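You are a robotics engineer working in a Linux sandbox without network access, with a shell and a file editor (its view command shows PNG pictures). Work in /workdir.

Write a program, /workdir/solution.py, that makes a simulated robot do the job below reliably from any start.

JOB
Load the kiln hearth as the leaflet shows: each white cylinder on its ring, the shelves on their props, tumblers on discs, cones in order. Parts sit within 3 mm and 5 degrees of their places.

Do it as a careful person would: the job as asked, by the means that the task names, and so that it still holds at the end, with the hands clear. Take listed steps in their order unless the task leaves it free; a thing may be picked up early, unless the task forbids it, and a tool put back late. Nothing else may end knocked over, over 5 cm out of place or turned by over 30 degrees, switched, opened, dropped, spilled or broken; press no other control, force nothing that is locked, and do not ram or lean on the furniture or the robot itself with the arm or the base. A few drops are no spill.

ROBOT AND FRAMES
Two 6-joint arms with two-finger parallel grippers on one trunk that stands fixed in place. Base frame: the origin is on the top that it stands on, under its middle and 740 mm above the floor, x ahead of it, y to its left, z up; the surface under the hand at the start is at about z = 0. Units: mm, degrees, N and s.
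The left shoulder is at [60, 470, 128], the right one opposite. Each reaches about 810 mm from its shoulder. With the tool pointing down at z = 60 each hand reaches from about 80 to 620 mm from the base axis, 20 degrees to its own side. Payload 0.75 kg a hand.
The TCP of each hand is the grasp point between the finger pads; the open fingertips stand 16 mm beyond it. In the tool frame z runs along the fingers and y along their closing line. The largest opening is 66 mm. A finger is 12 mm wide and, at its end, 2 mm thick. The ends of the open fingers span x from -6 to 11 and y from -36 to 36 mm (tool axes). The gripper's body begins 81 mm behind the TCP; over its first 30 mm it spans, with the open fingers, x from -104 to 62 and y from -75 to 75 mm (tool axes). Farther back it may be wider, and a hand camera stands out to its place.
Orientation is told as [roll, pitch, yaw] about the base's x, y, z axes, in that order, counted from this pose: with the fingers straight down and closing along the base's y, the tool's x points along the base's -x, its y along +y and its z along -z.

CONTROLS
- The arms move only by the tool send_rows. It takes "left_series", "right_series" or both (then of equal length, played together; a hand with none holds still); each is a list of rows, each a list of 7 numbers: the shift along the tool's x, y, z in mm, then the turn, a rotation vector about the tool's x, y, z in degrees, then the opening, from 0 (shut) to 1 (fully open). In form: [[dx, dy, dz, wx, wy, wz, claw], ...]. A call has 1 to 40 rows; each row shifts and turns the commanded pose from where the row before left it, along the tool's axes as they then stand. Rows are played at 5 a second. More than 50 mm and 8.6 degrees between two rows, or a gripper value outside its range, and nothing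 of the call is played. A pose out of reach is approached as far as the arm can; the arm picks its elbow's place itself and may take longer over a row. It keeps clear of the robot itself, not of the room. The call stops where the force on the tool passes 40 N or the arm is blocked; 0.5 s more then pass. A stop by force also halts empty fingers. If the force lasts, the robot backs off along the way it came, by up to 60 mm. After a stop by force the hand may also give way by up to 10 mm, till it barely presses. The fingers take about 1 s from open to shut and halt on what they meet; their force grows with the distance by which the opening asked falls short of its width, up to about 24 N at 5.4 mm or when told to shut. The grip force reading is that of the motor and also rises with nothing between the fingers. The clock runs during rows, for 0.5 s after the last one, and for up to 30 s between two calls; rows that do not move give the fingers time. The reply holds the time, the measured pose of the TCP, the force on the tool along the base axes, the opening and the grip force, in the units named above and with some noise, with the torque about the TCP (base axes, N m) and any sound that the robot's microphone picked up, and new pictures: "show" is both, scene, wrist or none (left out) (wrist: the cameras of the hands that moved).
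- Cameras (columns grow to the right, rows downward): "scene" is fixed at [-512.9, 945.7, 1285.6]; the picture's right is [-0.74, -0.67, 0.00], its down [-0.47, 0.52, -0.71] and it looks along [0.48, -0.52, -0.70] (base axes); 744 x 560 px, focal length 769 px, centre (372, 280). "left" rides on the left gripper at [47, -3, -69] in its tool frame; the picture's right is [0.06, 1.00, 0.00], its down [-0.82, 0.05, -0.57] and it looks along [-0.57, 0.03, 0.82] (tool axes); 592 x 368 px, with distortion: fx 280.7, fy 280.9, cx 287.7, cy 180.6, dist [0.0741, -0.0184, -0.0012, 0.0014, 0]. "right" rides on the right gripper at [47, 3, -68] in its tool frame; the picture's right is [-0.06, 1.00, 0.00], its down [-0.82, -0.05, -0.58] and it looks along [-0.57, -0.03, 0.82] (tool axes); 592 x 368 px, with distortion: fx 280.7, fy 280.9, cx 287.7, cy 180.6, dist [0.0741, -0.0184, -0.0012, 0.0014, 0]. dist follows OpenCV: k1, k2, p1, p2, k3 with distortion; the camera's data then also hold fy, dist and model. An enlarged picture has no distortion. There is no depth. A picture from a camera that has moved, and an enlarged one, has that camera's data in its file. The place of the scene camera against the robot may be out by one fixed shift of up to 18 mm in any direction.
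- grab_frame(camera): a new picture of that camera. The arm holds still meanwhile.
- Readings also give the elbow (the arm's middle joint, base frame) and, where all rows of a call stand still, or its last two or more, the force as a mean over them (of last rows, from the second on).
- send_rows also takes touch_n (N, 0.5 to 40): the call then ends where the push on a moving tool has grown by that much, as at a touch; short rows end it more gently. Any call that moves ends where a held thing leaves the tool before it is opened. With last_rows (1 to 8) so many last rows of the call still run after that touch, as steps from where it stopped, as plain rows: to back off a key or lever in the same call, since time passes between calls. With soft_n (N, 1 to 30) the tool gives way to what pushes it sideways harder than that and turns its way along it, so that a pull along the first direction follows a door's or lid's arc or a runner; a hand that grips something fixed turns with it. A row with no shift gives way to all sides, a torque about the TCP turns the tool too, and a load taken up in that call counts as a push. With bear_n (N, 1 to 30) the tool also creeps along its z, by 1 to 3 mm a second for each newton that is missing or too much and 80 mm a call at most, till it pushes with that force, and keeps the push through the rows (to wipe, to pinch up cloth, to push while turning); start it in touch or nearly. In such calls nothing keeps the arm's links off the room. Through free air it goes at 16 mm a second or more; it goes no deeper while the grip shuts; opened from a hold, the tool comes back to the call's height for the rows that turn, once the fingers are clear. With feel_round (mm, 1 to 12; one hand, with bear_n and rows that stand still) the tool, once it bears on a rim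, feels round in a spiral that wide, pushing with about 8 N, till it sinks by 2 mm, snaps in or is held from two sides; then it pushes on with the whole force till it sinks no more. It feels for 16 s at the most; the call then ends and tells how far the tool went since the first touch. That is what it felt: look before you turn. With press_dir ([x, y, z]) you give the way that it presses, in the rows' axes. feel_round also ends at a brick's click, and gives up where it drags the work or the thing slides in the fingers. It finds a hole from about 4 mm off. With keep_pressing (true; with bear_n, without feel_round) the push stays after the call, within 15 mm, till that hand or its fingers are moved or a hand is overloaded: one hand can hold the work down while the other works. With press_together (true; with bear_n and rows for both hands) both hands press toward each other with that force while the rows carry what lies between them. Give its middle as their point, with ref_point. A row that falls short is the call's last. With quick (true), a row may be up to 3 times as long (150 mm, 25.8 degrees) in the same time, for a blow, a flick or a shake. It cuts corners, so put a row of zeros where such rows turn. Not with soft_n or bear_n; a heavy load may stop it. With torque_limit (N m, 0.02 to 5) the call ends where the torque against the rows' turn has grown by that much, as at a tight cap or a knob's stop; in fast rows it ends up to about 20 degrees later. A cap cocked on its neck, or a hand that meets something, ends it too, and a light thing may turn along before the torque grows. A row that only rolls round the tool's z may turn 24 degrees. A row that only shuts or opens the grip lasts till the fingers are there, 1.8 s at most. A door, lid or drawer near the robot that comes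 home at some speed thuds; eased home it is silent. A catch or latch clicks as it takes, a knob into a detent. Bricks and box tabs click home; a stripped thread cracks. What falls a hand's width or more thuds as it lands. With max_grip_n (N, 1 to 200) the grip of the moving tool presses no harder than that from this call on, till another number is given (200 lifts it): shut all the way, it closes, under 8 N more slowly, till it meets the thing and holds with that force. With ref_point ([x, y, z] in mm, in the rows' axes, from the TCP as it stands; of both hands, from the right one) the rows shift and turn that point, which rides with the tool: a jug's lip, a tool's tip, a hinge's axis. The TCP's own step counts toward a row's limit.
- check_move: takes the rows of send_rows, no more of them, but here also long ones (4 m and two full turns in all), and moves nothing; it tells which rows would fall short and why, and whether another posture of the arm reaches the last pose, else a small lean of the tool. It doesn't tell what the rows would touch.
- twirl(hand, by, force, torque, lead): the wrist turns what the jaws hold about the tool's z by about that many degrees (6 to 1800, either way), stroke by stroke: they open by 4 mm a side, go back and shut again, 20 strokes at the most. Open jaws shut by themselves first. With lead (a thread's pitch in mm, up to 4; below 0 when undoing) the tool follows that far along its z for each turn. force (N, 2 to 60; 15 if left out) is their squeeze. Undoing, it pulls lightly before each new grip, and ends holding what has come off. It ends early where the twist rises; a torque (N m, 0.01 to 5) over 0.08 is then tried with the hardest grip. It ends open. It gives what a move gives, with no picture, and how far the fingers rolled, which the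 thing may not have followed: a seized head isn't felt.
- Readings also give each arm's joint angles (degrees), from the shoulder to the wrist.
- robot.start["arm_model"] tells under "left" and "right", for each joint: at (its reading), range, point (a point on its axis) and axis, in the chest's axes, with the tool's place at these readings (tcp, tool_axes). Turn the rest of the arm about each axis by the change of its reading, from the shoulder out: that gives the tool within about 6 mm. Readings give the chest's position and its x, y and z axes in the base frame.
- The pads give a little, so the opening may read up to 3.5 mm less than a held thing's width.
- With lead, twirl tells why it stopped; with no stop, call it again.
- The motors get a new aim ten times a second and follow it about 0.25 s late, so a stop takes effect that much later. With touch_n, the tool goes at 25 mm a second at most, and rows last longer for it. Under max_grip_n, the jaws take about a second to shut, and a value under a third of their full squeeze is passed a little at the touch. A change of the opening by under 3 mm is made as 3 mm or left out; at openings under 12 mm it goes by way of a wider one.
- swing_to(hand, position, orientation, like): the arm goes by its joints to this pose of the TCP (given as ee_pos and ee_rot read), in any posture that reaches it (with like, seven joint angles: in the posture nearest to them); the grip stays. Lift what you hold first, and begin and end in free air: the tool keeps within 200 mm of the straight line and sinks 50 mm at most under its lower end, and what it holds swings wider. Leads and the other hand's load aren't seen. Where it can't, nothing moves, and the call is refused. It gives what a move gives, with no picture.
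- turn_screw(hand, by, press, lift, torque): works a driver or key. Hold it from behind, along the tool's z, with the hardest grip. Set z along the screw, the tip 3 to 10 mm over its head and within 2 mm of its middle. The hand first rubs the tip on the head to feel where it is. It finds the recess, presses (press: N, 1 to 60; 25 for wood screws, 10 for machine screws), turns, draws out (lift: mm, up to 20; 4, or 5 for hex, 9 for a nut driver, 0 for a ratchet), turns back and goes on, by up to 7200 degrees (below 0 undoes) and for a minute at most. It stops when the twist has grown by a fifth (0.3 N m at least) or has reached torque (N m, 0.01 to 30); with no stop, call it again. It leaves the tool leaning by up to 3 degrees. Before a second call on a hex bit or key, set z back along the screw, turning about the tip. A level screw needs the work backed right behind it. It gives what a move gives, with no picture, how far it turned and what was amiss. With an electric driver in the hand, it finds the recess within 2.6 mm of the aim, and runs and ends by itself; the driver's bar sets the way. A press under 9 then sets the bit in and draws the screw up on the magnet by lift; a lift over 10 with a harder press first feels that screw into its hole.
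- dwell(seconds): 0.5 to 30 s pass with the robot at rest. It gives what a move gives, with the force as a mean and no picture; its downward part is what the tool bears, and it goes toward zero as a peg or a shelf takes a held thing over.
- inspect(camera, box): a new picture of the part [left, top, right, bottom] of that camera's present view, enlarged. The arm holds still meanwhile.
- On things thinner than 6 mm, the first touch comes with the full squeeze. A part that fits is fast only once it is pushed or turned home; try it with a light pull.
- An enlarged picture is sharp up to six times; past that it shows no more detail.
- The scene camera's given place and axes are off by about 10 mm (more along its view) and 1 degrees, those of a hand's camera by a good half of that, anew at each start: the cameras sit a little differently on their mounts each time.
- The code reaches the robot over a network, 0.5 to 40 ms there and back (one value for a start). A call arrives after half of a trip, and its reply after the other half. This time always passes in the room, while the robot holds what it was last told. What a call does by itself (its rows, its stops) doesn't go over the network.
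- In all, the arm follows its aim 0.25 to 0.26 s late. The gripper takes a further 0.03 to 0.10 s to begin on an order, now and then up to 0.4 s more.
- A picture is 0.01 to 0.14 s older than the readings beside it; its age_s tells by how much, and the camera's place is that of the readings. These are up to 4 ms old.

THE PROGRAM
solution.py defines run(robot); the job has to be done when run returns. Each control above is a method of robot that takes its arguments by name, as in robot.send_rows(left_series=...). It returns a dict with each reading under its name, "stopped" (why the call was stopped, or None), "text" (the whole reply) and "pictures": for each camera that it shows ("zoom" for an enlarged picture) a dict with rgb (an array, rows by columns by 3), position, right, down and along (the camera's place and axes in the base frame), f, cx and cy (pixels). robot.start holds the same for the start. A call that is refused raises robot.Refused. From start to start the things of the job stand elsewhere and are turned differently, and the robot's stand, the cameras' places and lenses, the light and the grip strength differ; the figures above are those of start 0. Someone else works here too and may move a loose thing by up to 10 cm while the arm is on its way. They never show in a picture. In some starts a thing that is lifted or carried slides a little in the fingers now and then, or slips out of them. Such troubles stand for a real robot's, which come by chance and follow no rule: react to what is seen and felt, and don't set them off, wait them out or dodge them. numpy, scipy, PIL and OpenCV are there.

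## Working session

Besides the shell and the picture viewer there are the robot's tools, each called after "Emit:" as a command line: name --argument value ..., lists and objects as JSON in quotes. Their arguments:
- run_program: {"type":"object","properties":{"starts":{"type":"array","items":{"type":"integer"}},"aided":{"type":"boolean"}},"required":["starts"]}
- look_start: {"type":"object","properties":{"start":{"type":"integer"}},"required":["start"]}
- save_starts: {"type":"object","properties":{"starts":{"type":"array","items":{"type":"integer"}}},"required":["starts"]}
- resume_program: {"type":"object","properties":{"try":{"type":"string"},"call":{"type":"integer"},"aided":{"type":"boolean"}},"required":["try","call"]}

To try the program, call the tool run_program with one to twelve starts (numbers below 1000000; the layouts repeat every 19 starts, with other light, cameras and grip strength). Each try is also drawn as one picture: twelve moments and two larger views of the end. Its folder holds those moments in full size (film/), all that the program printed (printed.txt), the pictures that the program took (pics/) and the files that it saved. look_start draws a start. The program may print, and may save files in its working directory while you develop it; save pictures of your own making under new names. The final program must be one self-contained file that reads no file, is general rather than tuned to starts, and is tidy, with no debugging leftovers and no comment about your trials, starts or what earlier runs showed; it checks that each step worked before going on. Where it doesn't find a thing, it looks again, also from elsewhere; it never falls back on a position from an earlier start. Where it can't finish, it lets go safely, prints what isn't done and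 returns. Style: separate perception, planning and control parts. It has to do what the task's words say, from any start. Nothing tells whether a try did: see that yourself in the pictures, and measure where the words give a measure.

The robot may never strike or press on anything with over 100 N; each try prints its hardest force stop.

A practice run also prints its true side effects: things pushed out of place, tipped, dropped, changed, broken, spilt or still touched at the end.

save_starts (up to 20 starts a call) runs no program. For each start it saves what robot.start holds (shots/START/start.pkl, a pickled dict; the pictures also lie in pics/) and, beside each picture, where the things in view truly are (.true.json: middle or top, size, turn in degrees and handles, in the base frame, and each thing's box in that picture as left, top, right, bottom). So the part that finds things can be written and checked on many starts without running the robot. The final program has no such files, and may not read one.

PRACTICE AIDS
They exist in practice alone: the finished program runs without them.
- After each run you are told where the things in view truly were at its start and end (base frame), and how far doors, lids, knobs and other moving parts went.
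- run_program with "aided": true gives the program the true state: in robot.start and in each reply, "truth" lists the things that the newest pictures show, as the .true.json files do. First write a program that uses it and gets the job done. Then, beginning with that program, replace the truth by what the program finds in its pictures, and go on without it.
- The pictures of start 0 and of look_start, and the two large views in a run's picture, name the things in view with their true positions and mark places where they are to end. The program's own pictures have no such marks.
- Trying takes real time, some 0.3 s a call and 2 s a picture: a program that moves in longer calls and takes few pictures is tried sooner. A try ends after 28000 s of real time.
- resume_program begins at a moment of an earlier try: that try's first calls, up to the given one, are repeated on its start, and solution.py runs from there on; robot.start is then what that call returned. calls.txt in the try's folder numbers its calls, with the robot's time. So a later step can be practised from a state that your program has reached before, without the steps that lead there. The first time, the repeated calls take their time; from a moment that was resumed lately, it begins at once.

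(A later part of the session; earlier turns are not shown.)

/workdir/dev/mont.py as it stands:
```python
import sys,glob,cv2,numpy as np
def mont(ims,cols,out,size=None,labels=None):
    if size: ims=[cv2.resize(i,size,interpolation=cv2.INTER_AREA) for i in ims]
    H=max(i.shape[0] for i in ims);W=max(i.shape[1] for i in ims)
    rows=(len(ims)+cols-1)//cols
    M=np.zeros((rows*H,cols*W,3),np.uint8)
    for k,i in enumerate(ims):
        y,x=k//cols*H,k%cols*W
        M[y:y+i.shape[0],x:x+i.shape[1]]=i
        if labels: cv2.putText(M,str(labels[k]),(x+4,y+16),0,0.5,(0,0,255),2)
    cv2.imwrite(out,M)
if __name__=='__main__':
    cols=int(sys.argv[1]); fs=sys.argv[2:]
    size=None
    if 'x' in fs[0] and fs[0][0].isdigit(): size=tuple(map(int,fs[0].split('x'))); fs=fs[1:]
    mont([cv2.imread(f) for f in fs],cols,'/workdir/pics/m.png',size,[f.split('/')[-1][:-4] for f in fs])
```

```bash
cd /workdir && cat runs/013*/out.txt | sed 's/  */ /g'; cat /tmp/mem.log | tr '\n' ';'
```

```text
left 10 [0.21 0.62 0.25 0.19 0.05 0.2 0.11 0.19 0.37 0.41]
right 10 [0.44 0.19 0.39 0.18 0.16 0.24 0.5 0.28 0.2 0.33]
[-4.9 15.1 4.38 -0.1 -0.12 -0.18]
left 10 [0.47 0.23 0.13 0.24 0.18 0.23 0.21 0.17 2.32 0.44]
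right 10 [0.34 1.14 0.67 1.73 0.2 0.47 0.5 0.58 0.16 0.22]
[-28.89 13.09 18.48 -0.2 -0.45 -0.12]
left 10 [0.22 0.52 0.69 0.23 0.17 0.3 0.17 0.17 0.49 0.27]
right 10 [0.17 0.06 0.12 0.46 0.58 1.48 0.06 0.08 0.27 0.06]
[-7.54 -4.22 6.62 -0.56 -0.14 -0.59]
left 10 [0.1 0.16 0.54 0.21 0.19 0.29 0.23 0.38 0.17 0.25]
right 10 [0.25 0.45 0.23 0.49 0.12 0.18 0.16 0.17 0.23 0.14]
[-24.66 14.47 22.69 0.53 -0.59 -0.21]
left 10 [0.08 0.74 0.39 0.29 0.13 0.35 0.29 0.1 0.34 0.19]
right 10 [0.46 0.25 0.38 0.76 0.11 0.37 0.08 0.27 0.53 0.28]
[-4.17 5.73 6.76 -0.79 -0.01 -0.12]
left 10 [0.36 0.59 0.21 0.25 0.36 0.31 0.32 0.24 0.14 0.76]
right 10 [0.18 0.46 0.87 0.18 0.13 0.19 0.26 0.12 0.15 0.19]
[ -9.66 13.17 -17.73 0.08 0.41 -0.26]
17:20:17 0 306;17:20:37 12 688;17:20:57 18 840;17:21:17 18 907;17:21:37 18 927;17:21:57 15 1012;17:22:17 0 371;
```

Emit:
run_program --starts '[7,8,9,10,11,12,13,14,15,16,17,18]'

```text
start 7: the program ran to its end; ended at 144 s after 113 calls; force stops 0; side effects: none; picture: runs/014_start7/film.png
truly, at the start (base frame, mm): kiln hearth middle [355.0, -70.0, 23.0], turned -90.0 degrees; shelf prop middle [250.0, 106.0, 47.0], turned -59.0 degrees; shelf prop middle [136.0, 301.0, 38.0], turned -54.0 degrees; shelf prop middle [198.0, 40.0, 38.0], turned -113.0 degrees; shelf prop middle [166.0, 202.0, 38.0], turned 55.0 degrees; narrow porcelain cylinder middle [479.0, -431.0, 39.0], turned -69.0 degrees; medium porcelain cylinder middle [372.0, -298.0, 36.0], turned 89.0 degrees; wide porcelain cylinder middle [451.0, -316.0, 33.0], turned -160.0 degrees; kiln shelf middle [462.0, 225.0, 22.0], turned -90.0 degrees; firing disc middle [305.0, -277.0, 13.0], turned -90.0 degrees; dipped tumbler middle [386.0, -578.0, 26.0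], turned -178.0 degrees; kiln shelf middle [372.0, 225.0, 22.0], turned -90.0 degrees; firing disc middle [306.0, -499.0, 12.0], turned -76.0 degrees; dipped tumbler middle [382.0, -362.0, 35.0], turned -90.0 degrees; cone plaque middle [242.0, -287.0, 16.0], turned -90.0 degrees; witness cone middle [101.0, -260.0, 30.0], turned -148.0 degrees
truly, at the end (base frame, mm): kiln hearth middle [355.0, -70.0, 23.0], turned -90.0 degrees; shelf prop middle [250.0, 106.0, 47.0], turned -59.0 degrees; shelf prop middle [136.0, 301.0, 38.0], turned -54.0 degrees; shelf prop middle [198.0, 40.0, 38.0], turned -113.0 degrees; shelf prop middle [166.0, 202.0, 38.0], turned 55.0 degrees; narrow porcelain cylinder middle [479.0, -431.0, 39.0], turned -69.0 degrees; medium porcelain cylinder middle [372.0, -298.0, 36.0], turned 89.0 degrees; wide porcelain cylinder middle [451.0, -316.0, 33.0], turned -160.0 degrees; kiln shelf middle [462.0, 225.0, 22.0], turned -90.0 degrees; firing disc middle [305.0, -277.0, 13.0], turned -90.0 degrees; dipped tumbler middle [386.0, -578.0, 26.0], turned -178.0 degrees; kiln shelf middle [372.0, 225.0, 22.0], turned -90.0 degrees; firing disc middle [306.0, -499.0, 12.0], turned -76.0 degrees; dipped tumbler middle [382.0, -362.0, 35.0], turned -90.0 degrees; cone plaque middle [242.0, -287.0, 16.0], turned -90.0 degrees; witness cone middle [101.0, -260.0, 30.0], turned -148.0 degrees

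start 8: the program ran to its end; ended at 152 s after 114 calls; force stops 0; side effects: none; picture: runs/014_start8/film.png
truly, at the start (base frame, mm): kiln hearth middle [340.0, 35.0, 23.0], turned -83.0 degrees; shelf prop middle [241.0, 437.0, 47.0], turned -30.0 degrees; shelf prop middle [174.0, 188.0, 38.0], turned -178.0 degrees; shelf prop middle [646.0, 315.0, 38.0], turned -113.0 degrees; shelf prop middle [265.0, 302.0, 47.0], turned 127.0 degrees; narrow porcelain cylinder middle [350.0, -451.0, 30.0], turned -74.0 degrees; medium porcelain cylinder middle [574.0, -344.0, 27.0], turned 8.0 degrees; wide porcelain cylinder middle [450.0, -230.0, 33.0], turned 83.0 degrees; kiln shelf middle [462.0, 325.0, 22.0], turned -90.0 degrees; firing disc middle [600.0, -263.0, 4.0], turned 39.0 degrees; dipped tumbler middle [413.0, -152.0, 35.0], turned 58.0 degrees; kiln shelf middle [372.0, 325.0, 22.0], turned -90.0 degrees; firing disc middle [287.0, -343.0, 13.0], turned -56.0 degrees; dipped tumbler middle [382.0, -262.0, 35.0], turned -90.0 degrees; cone plaque middle [227.0, -508.0, 7.0], turned -95.0 degrees; witness cone middle [227.0, -207.0, 39.0], turned 91.0 degrees
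truly, at the end (base frame, mm): kiln hearth middle [340.0, 35.0, 23.0], turned -83.0 degrees; shelf prop middle [241.0, 437.0, 47.0], turned -30.0 degrees; shelf prop middle [174.0, 188.0, 38.0], turned -178.0 degrees; shelf prop middle [646.0, 315.0, 38.0], turned -113.0 degrees; shelf prop middle [265.0, 302.0, 47.0], turned 127.0 degrees; narrow porcelain cylinder middle [350.0, -451.0, 30.0], turned -74.0 degrees; medium porcelain cylinder middle [574.0, -344.0, 27.0], turned 8.0 degrees; wide porcelain cylinder middle [450.0, -230.0, 33.0], turned 83.0 degrees; kiln shelf middle [462.0, 325.0, 22.0], turned -90.0 degrees; firing disc middle [600.0, -263.0, 4.0], turned 39.0 degrees; dipped tumbler middle [413.0, -152.0, 35.0], turned 58.0 degrees; kiln shelf middle [372.0, 325.0, 22.0], turned -90.0 degrees; firing disc middle [287.0, -343.0, 13.0], turned -56.0 degrees; dipped tumbler middle [382.0, -262.0, 35.0], turned -90.0 degrees; cone plaque middle [227.0, -508.0, 7.0], turned -95.0 degrees; witness cone middle [227.0, -207.0, 39.0], turned 91.0 degrees

start 9: the program ran to its end; ended at 144 s after 113 calls; force stops 0; side effects: none; picture: runs/014_start9/film.png
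truly, at the start (base frame, mm): kiln hearth middle [338.0, -56.0, 23.0], turned -93.0 degrees; shelf prop middle [169.0, 61.0, 38.0], turned -34.0 degrees; shelf prop middle [157.0, 323.0, 38.0], turned 31.0 degrees; shelf prop middle [272.0, 137.0, 47.0], turned -69.0 degrees; shelf prop middle [296.0, 266.0, 47.0], turned -155.0 degrees; narrow porcelain cylinder middle [447.0, -311.0, 39.0], turned -59.0 degrees; medium porcelain cylinder middle [301.0, -288.0, 36.0], turned 24.0 degrees; wide porcelain cylinder middle [370.0, -521.0, 29.0], turned 91.0 degrees; kiln shelf middle [462.0, 225.0, 22.0], turned -90.0 degrees; firing disc middle [113.0, -300.0, 4.0], turned -39.0 degrees; dipped tumbler middle [563.0, -334.0, 26.0], turned -41.0 degrees; kiln shelf middle [372.0, 225.0, 22.0], turned -90.0 degrees; firing disc middle [305.0, -362.0, 13.0], turned -90.0 degrees; dipped tumbler middle [382.0, -362.0, 35.0], turned -90.0 degrees; cone plaque middle [250.0, -579.0, 7.0], turned 156.0 degrees; witness cone middle [459.0, -461.0, 39.0], turned 24.0 degrees
truly, at the end (base frame, mm): kiln hearth middle [338.0, -56.0, 23.0], turned -93.0 degrees; shelf prop middle [169.0, 61.0, 38.0], turned -34.0 degrees; shelf prop middle [157.0, 323.0, 38.0], turned 31.0 degrees; shelf prop middle [272.0, 137.0, 47.0], turned -69.0 degrees; shelf prop middle [296.0, 266.0, 47.0], turned -155.0 degrees; narrow porcelain cylinder middle [447.0, -311.0, 39.0], turned -59.0 degrees; medium porcelain cylinder middle [301.0, -288.0, 36.0], turned 24.0 degrees; wide porcelain cylinder middle [370.0, -521.0, 29.0], turned 91.0 degrees; kiln shelf middle [462.0, 225.0, 22.0], turned -90.0 degrees; firing disc middle [113.0, -300.0, 4.0], turned -39.0 degrees; dipped tumbler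 middle [563.0, -334.0, 26.0], turned -41.0 degrees; kiln shelf middle [372.0, 225.0, 22.0], turned -90.0 degrees; firing disc middle [305.0, -362.0, 13.0], turned -90.0 degrees; dipped tumbler middle [382.0, -362.0, 35.0], turned -90.0 degrees; cone plaque middle [250.0, -579.0, 7.0], turned 156.0 degrees; witness cone middle [459.0, -461.0, 39.0], turned 24.0 degrees

start 10: the program crashed; ended at 125 s after 90 calls; force stops 1, the hardest at 40 N; side effects: none; picture: runs/014_start10/film.png
truly, at the start (base frame, mm): kiln hearth middle [343.0, 90.0, 23.0], turned -92.0 degrees; shelf prop middle [239.0, 598.0, 38.0], turned -9.0 degrees; shelf prop middle [142.0, 357.0, 38.0], turned 80.0 degrees; shelf prop middle [296.0, 253.0, 47.0], turned -86.0 degrees; shelf prop middle [200.0, 126.0, 38.0], turned 173.0 degrees; narrow porcelain cylinder middle [300.0, -294.0, 39.0], turned -6.0 degrees; medium porcelain cylinder middle [174.0, -356.0, 27.0], turned 143.0 degrees; wide porcelain cylinder middle [414.0, -390.0, 24.0], turned -5.0 degrees; kiln shelf middle [462.0, 375.0, 22.0], turned -90.0 degrees; firing disc middle [99.0, -184.0, 4.0], turned 47.0 degrees; dipped tumbler middle [456.0, -211.0, 35.0], turned -26.0 degrees; kiln shelf middle [372.0, 375.0, 22.0], turned -90.0 degrees; firing disc middle [252.0, -385.0, 4.0], turned -86.0 degrees; dipped tumbler middle [382.0, -212.0, 35.0], turned -90.0 degrees; cone plaque middle [242.0, -137.0, 16.0], turned -90.0 degrees; witness cone middle [367.0, -59.0, 27.0], turned -176.0 degrees
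truly, at the end (base frame, mm): kiln hearth middle [343.0, 90.0, 23.0], turned -92.0 degrees; shelf prop middle [239.0, 598.0, 38.0], turned -9.0 degrees; shelf prop middle [142.0, 357.0, 38.0], turned 80.0 degrees; shelf prop middle [296.0, 253.0, 47.0], turned -86.0 degrees; shelf prop middle [200.0, 126.0, 38.0], turned 173.0 degrees; narrow porcelain cylinder middle [300.0, -294.0, 39.0], turned -6.0 degrees; medium porcelain cylinder middle [174.0, -356.0, 27.0], turned 143.0 degrees; wide porcelain cylinder middle [414.0, -390.0, 24.0], turned -5.0 degrees; kiln shelf middle [462.0, 375.0, 22.0], turned -90.0 degrees; firing disc middle [99.0, -184.0, 4.0], turned 47.0 degrees; dipped tumbler middle [456.0, -211.0, 35.0], turned -26.0 degrees; kiln shelf middle [372.0, 375.0, 22.0], turned -90.0 degrees; firing disc middle [252.0, -385.0, 4.0], turned -86.0 degrees; dipped tumbler middle [382.0, -212.0, 35.0], turned -90.0 degrees; cone plaque middle [242.0, -137.0, 16.0], turned -90.0 degrees; witness cone middle [367.0, -59.0, 27.0], turned -176.0 degrees
Traceback (most recent call last):
  File "solution.py", line 21, in run
    vs=c.look_from_above(a,np.array([x,y*a.side,20.])); S['wrist'].append([pack(v) for v in vs])
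  File "/workdir/src/g1_cell.py", line 63, in look_from_above
    self.go(arm, postures[0])
    ~~~~~~~^^^^^^^^^^^^^^^^^^
  File "/workdir/src/g1_cell.py", line 25, in go
    arm.follow(route, 42.0 if load is None else 28.0)
    ~~~~~~~~~~^^^^^^^^^^^^^^^^^^^^^^^^^^^^^^^^^^^^^^^
  File "/workdir/src/f1_arm.py", line 83, in follow
    self.play(paced(self.side, np.vstack([self.joints, path]), stride), free)
    ~~~~~~~~~^^^^^^^^^^^^^^^^^^^^^^^^^^^^^^^^^^^^^^^^^^^^^^^^^^^^^^^^^^^^^^^^
  File "/workdir/src/f1_arm.py", line 75, in play
    self.send(rows)
    ~~~~~~~~~^^^^^^
  File "/workdir/src/f1_arm.py", line 64, in send
    raise Trouble(f"the {self.hand} arm stopped: {reply['stopped'] or 'a row fell short'}")
lib.Trouble: the right arm stopped: stopped in row 9 (right hand): the force on the tool passed its limit at 40 N (the readings are from after the stop); the commanded pose is now the measured one

start 11: the program ran to its end; ended at 159 s after 114 calls; force stops 0; side effects: none; picture: runs/014_start11/film.png
truly, at the start (base frame, mm): kiln hearth middle [345.0, -85.0, 23.0], turned -92.0 degrees; shelf prop middle [249.0, 106.0, 47.0], turned -128.0 degrees; shelf prop middle [291.0, 279.0, 47.0], turned -81.0 degrees; shelf prop middle [165.0, 296.0, 38.0], turned -163.0 degrees; shelf prop middle [241.0, 189.0, 47.0], turned 28.0 degrees; narrow porcelain cylinder middle [201.0, -290.0, 39.0], turned -112.0 degrees; medium porcelain cylinder middle [500.0, -426.0, 32.0], turned -171.0 degrees; wide porcelain cylinder middle [443.0, -282.0, 33.0], turned -91.0 degrees; kiln shelf middle [462.0, 225.0, 22.0], turned -90.0 degrees; firing disc middle [283.0, -276.0, 13.0], turned -91.0 degrees; dipped tumbler middle [360.0, -278.0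, 35.0], turned -91.0 degrees; kiln shelf middle [372.0, 225.0, 22.0], turned -90.0 degrees; firing disc middle [389.0, -495.0, 13.0], turned -174.0 degrees; dipped tumbler middle [358.0, -363.0, 35.0], turned -91.0 degrees; cone plaque middle [319.0, -451.0, 16.0], turned 106.0 degrees; witness cone middle [242.0, -356.0, 39.0], turned -97.0 degrees
truly, at the end (base frame, mm): kiln hearth middle [345.0, -85.0, 23.0], turned -92.0 degrees; shelf prop middle [249.0, 106.0, 47.0], turned -128.0 degrees; shelf prop middle [291.0, 279.0, 47.0], turned -81.0 degrees; shelf prop middle [241.0, 189.0, 47.0], turned 28.0 degrees; narrow porcelain cylinder middle [201.0, -290.0, 39.0], turned -112.0 degrees; medium porcelain cylinder middle [500.0, -426.0, 32.0], turned -171.0 degrees; wide porcelain cylinder middle [443.0, -282.0, 33.0], turned -91.0 degrees; kiln shelf middle [462.0, 225.0, 22.0], turned -90.0 degrees; firing disc middle [283.0, -276.0, 13.0], turned -91.0 degrees; dipped tumbler middle [360.0, -278.0, 35.0], turned -91.0 degrees; kiln shelf middle [372.0, 225.0, 22.0], turned -90.0 degrees; firing disc middle [389.0, -495.0, 13.0], turned -174.0 degrees; dipped tumbler middle [358.0, -363.0, 35.0], turned -91.0 degrees; cone plaque middle [319.0, -451.0, 16.0], turned 106.0 degrees; witness cone middle [242.0, -356.0, 39.0], turned -97.0 degrees; witness cone middle [128.0, -313.0, 30.0], turned 21.0 degrees

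start 12: the program ran to its end; ended at 141 s after 113 calls; force stops 0; side effects: none; picture: runs/014_start12/film.png
truly, at the start (base frame, mm): kiln hearth middle [341.0, 12.0, 23.0], turned -91.0 degrees; shelf prop middle [263.0, 452.0, 47.0], turned -45.0 degrees; shelf prop middle [281.0, 296.0, 47.0], turned 73.0 degrees; shelf prop middle [165.0, 154.0, 38.0], turned 52.0 degrees; narrow porcelain cylinder middle [405.0, -358.0, 39.0], turned -171.0 degrees; medium porcelain cylinder middle [443.0, -238.0, 36.0], turned 168.0 degrees; wide porcelain cylinder middle [562.0, -410.0, 24.0], turned 110.0 degrees; kiln shelf middle [462.0, 325.0, 22.0], turned -90.0 degrees; firing disc middle [524.0, -260.0, 9.0], turned -96.0 degrees; dipped tumbler middle [196.0, -249.0, 30.0], turned 104.0 degrees; kiln shelf middle [372.0, 325.0, 22.0], turned -90.0 degrees; firing disc middle [283.0, -189.0, 13.0], turned -9.0 degrees; dipped tumbler middle [382.0, -262.0, 35.0], turned -90.0 degrees; cone plaque middle [92.0, -244.0, 7.0], turned -83.0 degrees; witness cone middle [170.0, -175.0, 2.0], turned 103.0 degrees; witness cone middle [475.0, -315.0, 39.0], turned -159.0 degrees
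truly, at the end (base frame, mm): kiln hearth middle [341.0, 12.0, 23.0], turned -91.0 degrees; shelf prop middle [263.0, 452.0, 47.0], turned -45.0 degrees; shelf prop middle [281.0, 296.0, 47.0], turned 73.0 degrees; shelf prop middle [165.0, 154.0, 38.0], turned 52.0 degrees; shelf prop middle [161.0, 369.0, 38.0], turned -140.0 degrees; narrow porcelain cylinder middle [405.0, -358.0, 39.0], turned -171.0 degrees; medium porcelain cylinder middle [443.0, -238.0, 36.0], turned 168.0 degrees; wide porcelain cylinder middle [562.0, -410.0, 24.0], turned 110.0 degrees; kiln shelf middle [462.0, 325.0, 22.0], turned -90.0 degrees; firing disc middle [524.0, -260.0, 9.0], turned -96.0 degrees; dipped tumbler middle [196.0, -249.0, 30.0], turned 104.0 degrees; kiln shelf middle [372.0, 325.0, 22.0], turned -90.0 degrees; firing disc middle [283.0, -189.0, 13.0], turned -9.0 degrees; dipped tumbler middle [382.0, -262.0, 35.0], turned -90.0 degrees; cone plaque middle [92.0, -244.0, 7.0], turned -83.0 degrees; witness cone middle [170.0, -175.0, 2.0], turned 103.0 degrees

start 13: the program ran to its end; ended at 145 s after 114 calls; force stops 0; side effects: none; picture: runs/014_start13/film.png
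truly, at the start (base frame, mm): kiln hearth middle [357.0, -67.0, 23.0], turned -84.0 degrees; shelf prop middle [309.0, 335.0, 47.0], turned -15.0 degrees; shelf prop middle [163.0, 355.0, 38.0], turned 111.0 degrees; shelf prop middle [178.0, 176.0, 38.0], turned -135.0 degrees; shelf prop middle [300.0, 207.0, 47.0], turned -30.0 degrees; narrow porcelain cylinder middle [298.0, -469.0, 39.0], turned 37.0 degrees; medium porcelain cylinder middle [283.0, -568.0, 27.0], turned -97.0 degrees; wide porcelain cylinder middle [601.0, -494.0, 24.0], turned -56.0 degrees; kiln shelf middle [462.0, 225.0, 22.0], turned -90.0 degrees; firing disc middle [315.0, -338.0, 13.0], turned 81.0 degrees; dipped tumbler middle [625.0, -351.0, 26.0], turned -3.0 degrees; kiln shelf middle [372.0, 225.0, 22.0], turned -90.0 degrees; firing disc middle [501.0, -583.0, 4.0], turned -155.0 degrees; dipped tumbler middle [382.0, -362.0, 35.0], turned -90.0 degrees; cone plaque middle [200.0, -306.0, 13.0], turned -65.0 degrees; witness cone middle [84.0, -278.0, 30.0], turned -49.0 degrees
truly, at the end (base frame, mm): kiln hearth middle [357.0, -67.0, 23.0], turned -84.0 degrees; shelf prop middle [309.0, 335.0, 47.0], turned -15.0 degrees; shelf prop middle [163.0, 355.0, 38.0], turned 111.0 degrees; shelf prop middle [178.0, 176.0, 38.0], turned -135.0 degrees; shelf prop middle [300.0, 207.0, 47.0], turned -30.0 degrees; narrow porcelain cylinder middle [298.0, -469.0, 39.0], turned 37.0 degrees; medium porcelain cylinder middle [283.0, -568.0, 27.0], turned -97.0 degrees; wide porcelain cylinder middle [601.0, -494.0, 24.0], turned -56.0 degrees; kiln shelf middle [462.0, 225.0, 22.0], turned -90.0 degrees; firing disc middle [315.0, -338.0, 13.0], turned 81.0 degrees; dipped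 tumbler middle [625.0, -351.0, 26.0], turned -3.0 degrees; kiln shelf middle [372.0, 225.0, 22.0], turned -90.0 degrees; firing disc middle [501.0, -583.0, 4.0], turned -155.0 degrees; dipped tumbler middle [382.0, -362.0, 35.0], turned -90.0 degrees; cone plaque middle [200.0, -306.0, 13.0], turned -65.0 degrees; witness cone middle [84.0, -278.0, 30.0], turned -49.0 degrees

start 14: the program ran to its end; ended at 148 s after 113 calls; force stops 0; side effects: none; picture: runs/014_start14/film.png
truly, at the start (base frame, mm): kiln hearth middle [354.0, 37.0, 23.0], turned -90.0 degrees; shelf prop middle [200.0, 269.0, 44.0], turned 116.0 degrees; shelf prop middle [183.0, 375.0, 38.0], turned -77.0 degrees; shelf prop middle [159.0, 196.0, 38.0], turned 100.0 degrees; shelf prop middle [290.0, 351.0, 47.0], turned 174.0 degrees; medium porcelain cylinder middle [465.0, -350.0, 36.0], turned -90.0 degrees; wide porcelain cylinder middle [314.0, -266.0, 33.0], turned -77.0 degrees; kiln shelf middle [462.0, 325.0, 22.0], turned -90.0 degrees; firing disc middle [463.0, -274.0, 13.0], turned 86.0 degrees; dipped tumbler middle [382.0, -177.0, 35.0], turned -90.0 degrees; kiln shelf middle [372.0, 325.0, 22.0], turned -90.0 degrees; firing disc middle [369.0, -421.0, 4.0], turned 74.0 degrees; dipped tumbler middle [382.0, -262.0, 35.0], turned -90.0 degrees; cone plaque middle [185.0, -328.0, 12.0], turned 114.0 degrees; witness cone middle [88.0, -187.0, 30.0], turned 152.0 degrees; witness cone middle [410.0, -329.0, 39.0], turned 115.0 degrees
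truly, at the end (base frame, mm): kiln hearth middle [354.0, 37.0, 23.0], turned -90.0 degrees; shelf prop middle [200.0, 269.0, 44.0], turned 116.0 degrees; shelf prop middle [183.0, 375.0, 38.0], turned -77.0 degrees; shelf prop middle [159.0, 196.0, 38.0], turned 100.0 degrees; shelf prop middle [290.0, 351.0, 47.0], turned 174.0 degrees; narrow porcelain cylinder middle [499.0, -442.0, 30.0], turned -65.0 degrees; medium porcelain cylinder middle [465.0, -350.0, 36.0], turned -90.0 degrees; wide porcelain cylinder middle [314.0, -266.0, 33.0], turned -77.0 degrees; kiln shelf middle [462.0, 325.0, 22.0], turned -90.0 degrees; firing disc middle [463.0, -274.0, 13.0], turned 86.0 degrees; dipped tumbler middle [382.0, -177.0, 35.0], turned -90.0 degrees; kiln shelf middle [372.0, 325.0, 22.0], turned -90.0 degrees; firing disc middle [369.0, -421.0, 4.0], turned 74.0 degrees; dipped tumbler middle [382.0, -262.0, 35.0], turned -90.0 degrees; cone plaque middle [185.0, -328.0, 12.0], turned 114.0 degrees; witness cone middle [88.0, -187.0, 30.0], turned 152.0 degrees

start 15: the program ran to its end; ended at 156 s after 114 calls; force stops 0; side effects: none; picture: runs/014_start15/film.png
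truly, at the start (base frame, mm): kiln hearth middle [325.0, 43.0, 23.0], turned -90.0 degrees; shelf prop middle [293.0, 446.0, 47.0], turned -63.0 degrees; shelf prop middle [159.0, 281.0, 38.0], turned -17.0 degrees; shelf prop middle [227.0, 517.0, 38.0], turned -48.0 degrees; shelf prop middle [262.0, 255.0, 47.0], turned 39.0 degrees; narrow porcelain cylinder middle [633.0, -401.0, 30.0], turned 141.0 degrees; medium porcelain cylinder middle [421.0, -337.0, 36.0], turned 114.0 degrees; wide porcelain cylinder middle [641.0, -291.0, 24.0], turned 166.0 degrees; kiln shelf middle [462.0, 325.0, 22.0], turned -90.0 degrees; firing disc middle [81.0, -189.0, 4.0], turned 58.0 degrees; dipped tumbler middle [283.0, -152.0, 35.0], turned 57.0 degrees; kiln shelf middle [372.0, 325.0, 22.0], turned -90.0 degrees; firing disc middle [521.0, -482.0, 4.0], turned 0.0 degrees; dipped tumbler middle [382.0, -262.0, 35.0], turned -90.0 degrees; cone plaque middle [303.0, -292.0, 16.0], turned -90.0 degrees; witness cone middle [346.0, -389.0, 39.0], turned 58.0 degrees
truly, at the end (base frame, mm): kiln hearth middle [325.0, 43.0, 23.0], turned -90.0 degrees; shelf prop middle [293.0, 446.0, 47.0], turned -63.0 degrees; shelf prop middle [159.0, 281.0, 38.0], turned -17.0 degrees; shelf prop middle [227.0, 517.0, 38.0], turned -48.0 degrees; shelf prop middle [262.0, 255.0, 47.0], turned 39.0 degrees; narrow porcelain cylinder middle [633.0, -401.0, 30.0], turned 141.0 degrees; medium porcelain cylinder middle [421.0, -337.0, 36.0], turned 114.0 degrees; wide porcelain cylinder middle [641.0, -291.0, 24.0], turned 166.0 degrees; kiln shelf middle [462.0, 325.0, 22.0], turned -90.0 degrees; firing disc middle [81.0, -189.0, 4.0], turned 58.0 degrees; dipped tumbler middle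 [283.0, -152.0, 35.0], turned 57.0 degrees; kiln shelf middle [372.0, 325.0, 22.0], turned -90.0 degrees; firing disc middle [521.0, -482.0, 4.0], turned 0.0 degrees; dipped tumbler middle [382.0, -262.0, 35.0], turned -90.0 degrees; cone plaque middle [303.0, -292.0, 16.0], turned -90.0 degrees; witness cone middle [346.0, -389.0, 39.0], turned 58.0 degrees

start 16: the program ran to its end; ended at 157 s after 114 calls; force stops 0; side effects: none; picture: runs/014_start16/film.png
truly, at the start (base frame, mm): kiln hearth middle [356.0, 36.0, 23.0], turned -87.0 degrees; shelf prop middle [293.0, 250.0, 47.0], turned -142.0 degrees; shelf prop middle [161.0, 336.0, 38.0], turned 56.0 degrees; shelf prop middle [205.0, 129.0, 38.0], turned 17.0 degrees; shelf prop middle [251.0, 340.0, 47.0], turned 52.0 degrees; narrow porcelain cylinder middle [503.0, -350.0, 39.0], turned -57.0 degrees; medium porcelain cylinder middle [434.0, -411.0, 32.0], turned -85.0 degrees; wide porcelain cylinder middle [490.0, -256.0, 33.0], turned 48.0 degrees; kiln shelf middle [462.0, 325.0, 22.0], turned -90.0 degrees; firing disc middle [94.0, -190.0, 4.0], turned 135.0 degrees; dipped tumbler middle [337.0, -194.0, 35.0], turned -7.0 degrees; kiln shelf middle [372.0, 325.0, 22.0], turned -90.0 degrees; firing disc middle [309.0, -464.0, 4.0], turned 116.0 degrees; dipped tumbler middle [382.0, -262.0, 35.0], turned -90.0 degrees; cone plaque middle [254.0, -215.0, 16.0], turned 86.0 degrees; witness cone middle [191.0, -466.0, 30.0], turned -169.0 degrees
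truly, at the end (base frame, mm): kiln hearth middle [356.0, 36.0, 23.0], turned -87.0 degrees; shelf prop middle [293.0, 250.0, 47.0], turned -142.0 degrees; shelf prop middle [161.0, 336.0, 38.0], turned 56.0 degrees; shelf prop middle [205.0, 129.0, 38.0], turned 17.0 degrees; shelf prop middle [251.0, 340.0, 47.0], turned 52.0 degrees; narrow porcelain cylinder middle [503.0, -350.0, 39.0], turned -57.0 degrees; medium porcelain cylinder middle [434.0, -411.0, 32.0], turned -85.0 degrees; wide porcelain cylinder middle [490.0, -256.0, 33.0], turned 48.0 degrees; kiln shelf middle [462.0, 325.0, 22.0], turned -90.0 degrees; firing disc middle [94.0, -190.0, 4.0], turned 135.0 degrees; dipped tumbler middle [337.0, -194.0, 35.0], turned -7.0 degrees; kiln shelf middle [372.0, 325.0, 22.0], turned -90.0 degrees; firing disc middle [309.0, -464.0, 4.0], turned 116.0 degrees; dipped tumbler middle [382.0, -262.0, 35.0], turned -90.0 degrees; cone plaque middle [254.0, -215.0, 16.0], turned 86.0 degrees; witness cone middle [191.0, -466.0, 30.0], turned -169.0 degrees

start 17: the program crashed; ended at 52 s after 25 calls; force stops 0; side effects: none; picture: runs/014_start17/film.png
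truly, at the start (base frame, mm): kiln hearth middle [367.0, -66.0, 23.0], turned -93.0 degrees; shelf prop middle [291.0, 233.0, 47.0], turned 117.0 degrees; shelf prop middle [300.0, 156.0, 47.0], turned 27.0 degrees; shelf prop middle [155.0, 307.0, 38.0], turned 151.0 degrees; shelf prop middle [163.0, 69.0, 38.0], turned -32.0 degrees; narrow porcelain cylinder middle [447.0, -560.0, 30.0], turned -48.0 degrees; medium porcelain cylinder middle [220.0, -557.0, 27.0], turned 178.0 degrees; wide porcelain cylinder middle [114.0, -281.0, 24.0], turned 116.0 degrees; kiln shelf middle [462.0, 225.0, 22.0], turned -90.0 degrees; dipped tumbler middle [192.0, -389.0, 30.0], turned 172.0 degrees; kiln shelf middle [372.0, 225.0, 22.0], turned -90.0 degrees; firing disc middle [440.0, -272.0, 13.0], turned -155.0 degrees; dipped tumbler middle [382.0, -362.0, 35.0], turned -90.0 degrees; cone plaque middle [268.0, -266.0, 16.0], turned 116.0 degrees; witness cone middle [586.0, -333.0, 30.0], turned -45.0 degrees; witness cone middle [413.0, -482.0, 39.0], turned -177.0 degrees
truly, at the end (base frame, mm): kiln hearth middle [367.0, -66.0, 23.0], turned -93.0 degrees; shelf prop middle [291.0, 233.0, 47.0], turned 117.0 degrees; shelf prop middle [300.0, 156.0, 47.0], turned 27.0 degrees; shelf prop middle [155.0, 307.0, 38.0], turned 151.0 degrees; shelf prop middle [163.0, 69.0, 38.0], turned -32.0 degrees; narrow porcelain cylinder middle [447.0, -560.0, 30.0], turned -48.0 degrees; medium porcelain cylinder middle [220.0, -557.0, 27.0], turned 178.0 degrees; wide porcelain cylinder middle [114.0, -281.0, 24.0], turned 116.0 degrees; kiln shelf middle [462.0, 225.0, 22.0], turned -90.0 degrees; firing disc middle [567.0, -470.0, 4.0], turned 78.0 degrees; dipped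 tumbler middle [192.0, -389.0, 30.0], turned 172.0 degrees; kiln shelf middle [372.0, 225.0, 22.0], turned -90.0 degrees; firing disc middle [440.0, -272.0, 13.0], turned -155.0 degrees; dipped tumbler middle [382.0, -362.0, 35.0], turned -90.0 degrees; cone plaque middle [268.0, -266.0, 16.0], turned 116.0 degrees; witness cone middle [586.0, -333.0, 30.0], turned -45.0 degrees
Traceback (most recent call last):
  File "solution.py", line 10, in run
    c=Cell(robot); c.calibrate(); S={'cv':CV,'hearth':c.hearth.pose,'sight':c.sightings,'models':[a.model for a in c.arms]}
                   ~~~~~~~~~~~^^
  File "/workdir/src/g1_cell.py", line 44, in calibrate
    self.go(arm, posture)
    ~~~~~~~^^^^^^^^^^^^^^
  File "/workdir/src/g1_cell.py", line 25, in go
    arm.follow(route, 42.0 if load is None else 28.0)
    ~~~~~~~~~~^^^^^^^^^^^^^^^^^^^^^^^^^^^^^^^^^^^^^^^
  File "/workdir/src/f1_arm.py", line 83, in follow
    self.play(paced(self.side, np.vstack([self.joints, path]), stride), free)
    ~~~~~~~~~^^^^^^^^^^^^^^^^^^^^^^^^^^^^^^^^^^^^^^^^^^^^^^^^^^^^^^^^^^^^^^^^
  File "/workdir/src/f1_arm.py", line 75, in play
    self.send(rows)
    ~~~~~~~~~^^^^^^
  File "/workdir/src/f1_arm.py", line 64, in send
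    raise Trouble(f"the {self.hand} arm stopped: {reply['stopped'] or 'a row fell short'}")
lib.Trouble: the left arm stopped: a row fell short

start 18: the program crashed; ended at 116 s after 48 calls; force stops 0; side effects: none; picture: runs/014_start18/film.png
truly, at the start (base frame, mm): kiln hearth middle [361.0, 38.0, 23.0], turned -88.0 degrees; shelf prop middle [288.0, 403.0, 47.0], turned 37.0 degrees; shelf prop middle [239.0, 539.0, 38.0], turned -16.0 degrees; shelf prop middle [278.0, 210.0, 47.0], turned 117.0 degrees; shelf prop middle [171.0, 288.0, 38.0], turned -133.0 degrees; narrow porcelain cylinder middle [178.0, -205.0, 30.0], turned -2.0 degrees; medium porcelain cylinder middle [254.0, -141.0, 36.0], turned -117.0 degrees; wide porcelain cylinder middle [469.0, -156.0, 33.0], turned -18.0 degrees; kiln shelf middle [462.0, 325.0, 22.0], turned -90.0 degrees; firing disc middle [76.0, -253.0, 4.0], turned -136.0 degrees; dipped tumbler middle [464.0, -259.0, 35.0], turned 118.0 degrees; kiln shelf middle [372.0, 325.0, 22.0], turned -90.0 degrees; firing disc middle [263.0, -415.0, 9.0], turned -165.0 degrees; dipped tumbler middle [382.0, -262.0, 35.0], turned -90.0 degrees; cone plaque middle [360.0, -477.0, 7.0], turned 118.0 degrees; witness cone middle [507.0, -461.0, 30.0], turned -139.0 degrees
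truly, at the end (base frame, mm): kiln hearth middle [361.0, 38.0, 23.0], turned -88.0 degrees; shelf prop middle [288.0, 403.0, 47.0], turned 37.0 degrees; shelf prop middle [239.0, 539.0, 38.0], turned -16.0 degrees; shelf prop middle [278.0, 210.0, 47.0], turned 117.0 degrees; shelf prop middle [171.0, 288.0, 38.0], turned -133.0 degrees; narrow porcelain cylinder middle [178.0, -205.0, 30.0], turned -2.0 degrees; medium porcelain cylinder middle [254.0, -141.0, 36.0], turned -117.0 degrees; wide porcelain cylinder middle [469.0, -156.0, 33.0], turned -18.0 degrees; kiln shelf middle [462.0, 325.0, 22.0], turned -90.0 degrees; firing disc middle [76.0, -253.0, 4.0], turned -136.0 degrees; dipped tumbler middle [464.0, -259.0, 35.0], turned 118.0 degrees; kiln shelf middle [372.0, 325.0, 22.0], turned -90.0 degrees; firing disc middle [263.0, -415.0, 9.0], turned -165.0 degrees; dipped tumbler middle [382.0, -262.0, 35.0], turned -90.0 degrees; cone plaque middle [360.0, -477.0, 7.0], turned 118.0 degrees; witness cone middle [507.0, -461.0, 30.0], turned -139.0 degrees
Traceback (most recent call last):
  File "solution.py", line 10, in run
    c=Cell(robot); c.calibrate(); S={'cv':CV,'hearth':c.hearth.pose,'sight':c.sightings,'models':[a.model for a in c.arms]}
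                   ~~~~~~~~~~~^^
  File "/workdir/src/g1_cell.py", line 54, in calibrate
    self.scene.pose = place_scene_camera(self.scene, scene_sighting, self.hearth)
                      ~~~~~~~~~~~~~~~~~~^^^^^^^^^^^^^^^^^^^^^^^^^^^^^^^^^^^^^^^^^
  File "/workdir/src/d1_calibration.py", line 154, in place_scene_camera
    seen = hearth.pose @ sighting.camera
                         ^^^^^^^^^^^^^^^
AttributeError: 'NoneType' object has no attribute 'camera'
```

```bash
cd /workdir && for d in runs/014*; do echo $d $(grep -v '^\[' $d/out.txt | sed 's/  */ /g' | tr -d '\n'); done; tail -12 /tmp/mem.log | tr '\n' ';'; pkill -f 'sleep 20'; pkill -f mem.log; mkdir -p data; for d in runs/012* runs/013* runs/014*; do cp $d/survey.pkl data/s${d##*start}.pkl; done; du -sh data runs; df -h /workdir | tail -1
```

```text
runs/014_start10 left 10 [0.08 0.22 0.39 0.14 0.32 0.19 0.2 0.21 0.17 0.27]right 10 [0.24 0.12 0.06 0.15 0.09 0.44 0.12 0.06 0.15 0.04]
runs/014_start11 left 10 [0.52 0.96 0.23 0.6 0.13 0.12 0.25 0.42 0.12 0.18]right 10 [0.55 0.19 0.32 0.27 0.13 0.44 0.25 0.11 0.35 0.38]
runs/014_start12 left 10 [0.1 0.58 0.39 1.1 0.54 0.34 0.23 0.28 0.29 0.16]right 10 [0.58 0.47 0.42 0.22 0.42 0.33 0.2 0.19 0.23 0.11]
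runs/014_start13 left 10 [0.16 0.5 0.43 0.31 0.25 0.71 0.1 0.68 1.79 0.43]right 10 [0.4 0.22 0.43 0.31 0.49 0.19 0.87 0.67 1.49 0.15]
runs/014_start14 left 10 [0.7 0.12 0.27 0.12 0.36 0.11 0.18 0.31 0.3 0.2 ]right 10 [0.07 0.18 0.31 0.27 0.19 1. 0.18 0.11 0.25 0.44]
runs/014_start15 left 10 [0.42 0.74 0.4 0.09 0.23 0.12 0.26 0.19 0.14 0.17]right 10 [0.09 0.2 0.49 0.19 0.29 0.12 0.1 0.16 0.18 0.38]
runs/014_start16 left 10 [0.15 0.47 0.36 0.23 0.35 0.18 0.25 0.28 0.74 0.19]right 10 [0.13 0.38 0.2 0.35 0.53 0.15 0.11 0.19 0.79 0.39]
runs/014_start17
runs/014_start18
runs/014_start7 left 10 [0.13 0.31 0.61 0.48 0.27 0.43 0.12 0.24 0.15 0.27]right 10 [0.83 0.2 0.15 0.27 0.24 0.26 0.15 0.22 0.24 0.29]
runs/014_start8 left 10 [1.13 0.23 0.21 0.19 0.18 0.29 0.17 2.34 0.19 0.51]right 10 [0.08 0.25 0.15 0.33 0.58 0.64 0.54 0.46 0.2 0.32]
runs/014_start9 left 10 [0.16 0.09 0.65 0.21 0.17 0.27 0.27 0.18 0.17 0.52]right 10 [0.26 0.46 0.11 0.26 1.04 0.22 0.19 0.15 0.23 0.38]
17:21:17 18 907;17:21:37 18 927;17:21:57 15 1012;17:22:17 0 371;17:22:37 0 350;17:22:57 15 809;17:23:17 33 1133;17:23:37 33 1424;17:23:57 30 1213;17:24:17 27 1158;17:24:37 24 1235;17:24:57 9 747;418M	data
1.5G	runs
/dev/vda        252G  3.3G   78G   5% /cp: cannot stat 'runs/014_start10/survey.pkl': No such file or directory
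cp: cannot stat 'runs/014_start17/survey.pkl': No such file or directory
cp: cannot stat 'runs/014_start18/survey.pkl': No such file or directory
```

```bash
cd /workdir && cat > /tmp/t8.py <<'EOF'
import sys; sys.path.insert(0,'/workdir/dev')
from lib import *
EOF
tail -2 runs/014_start10/calls.txt | cut -c1-600; tail -2 runs/014_start17/calls.txt | cut -c1-600; ls runs/014_start10/film | tail -3; ls runs/014_start18/pics | head -12 | tr '\n' ' '; python3 dev/mont.py 3 560x420 runs/014_start10/film/$(ls runs/014_start10/film | tail -1) runs/014_start17/film/$(ls runs/014_start17/film | tail -1) runs/014_start18/pics/$(ls runs/014_start18/pics | grep zoom.png | sed -n 2p)
```

```text
89 123.0 s send_rows
90 125.2 s send_rows
24 46.1 s inspect
25 51.8 s send_rows
09_106s.png
10_113s.png
11_125s.png
000_left.json 000_left.png 000_right.json 000_right.png 000_scene.json 000_scene.png 006_zoom.json 006_zoom.png 007_zoom.json 007_zoom.png 010_zoom.json 010_zoom.png 
```

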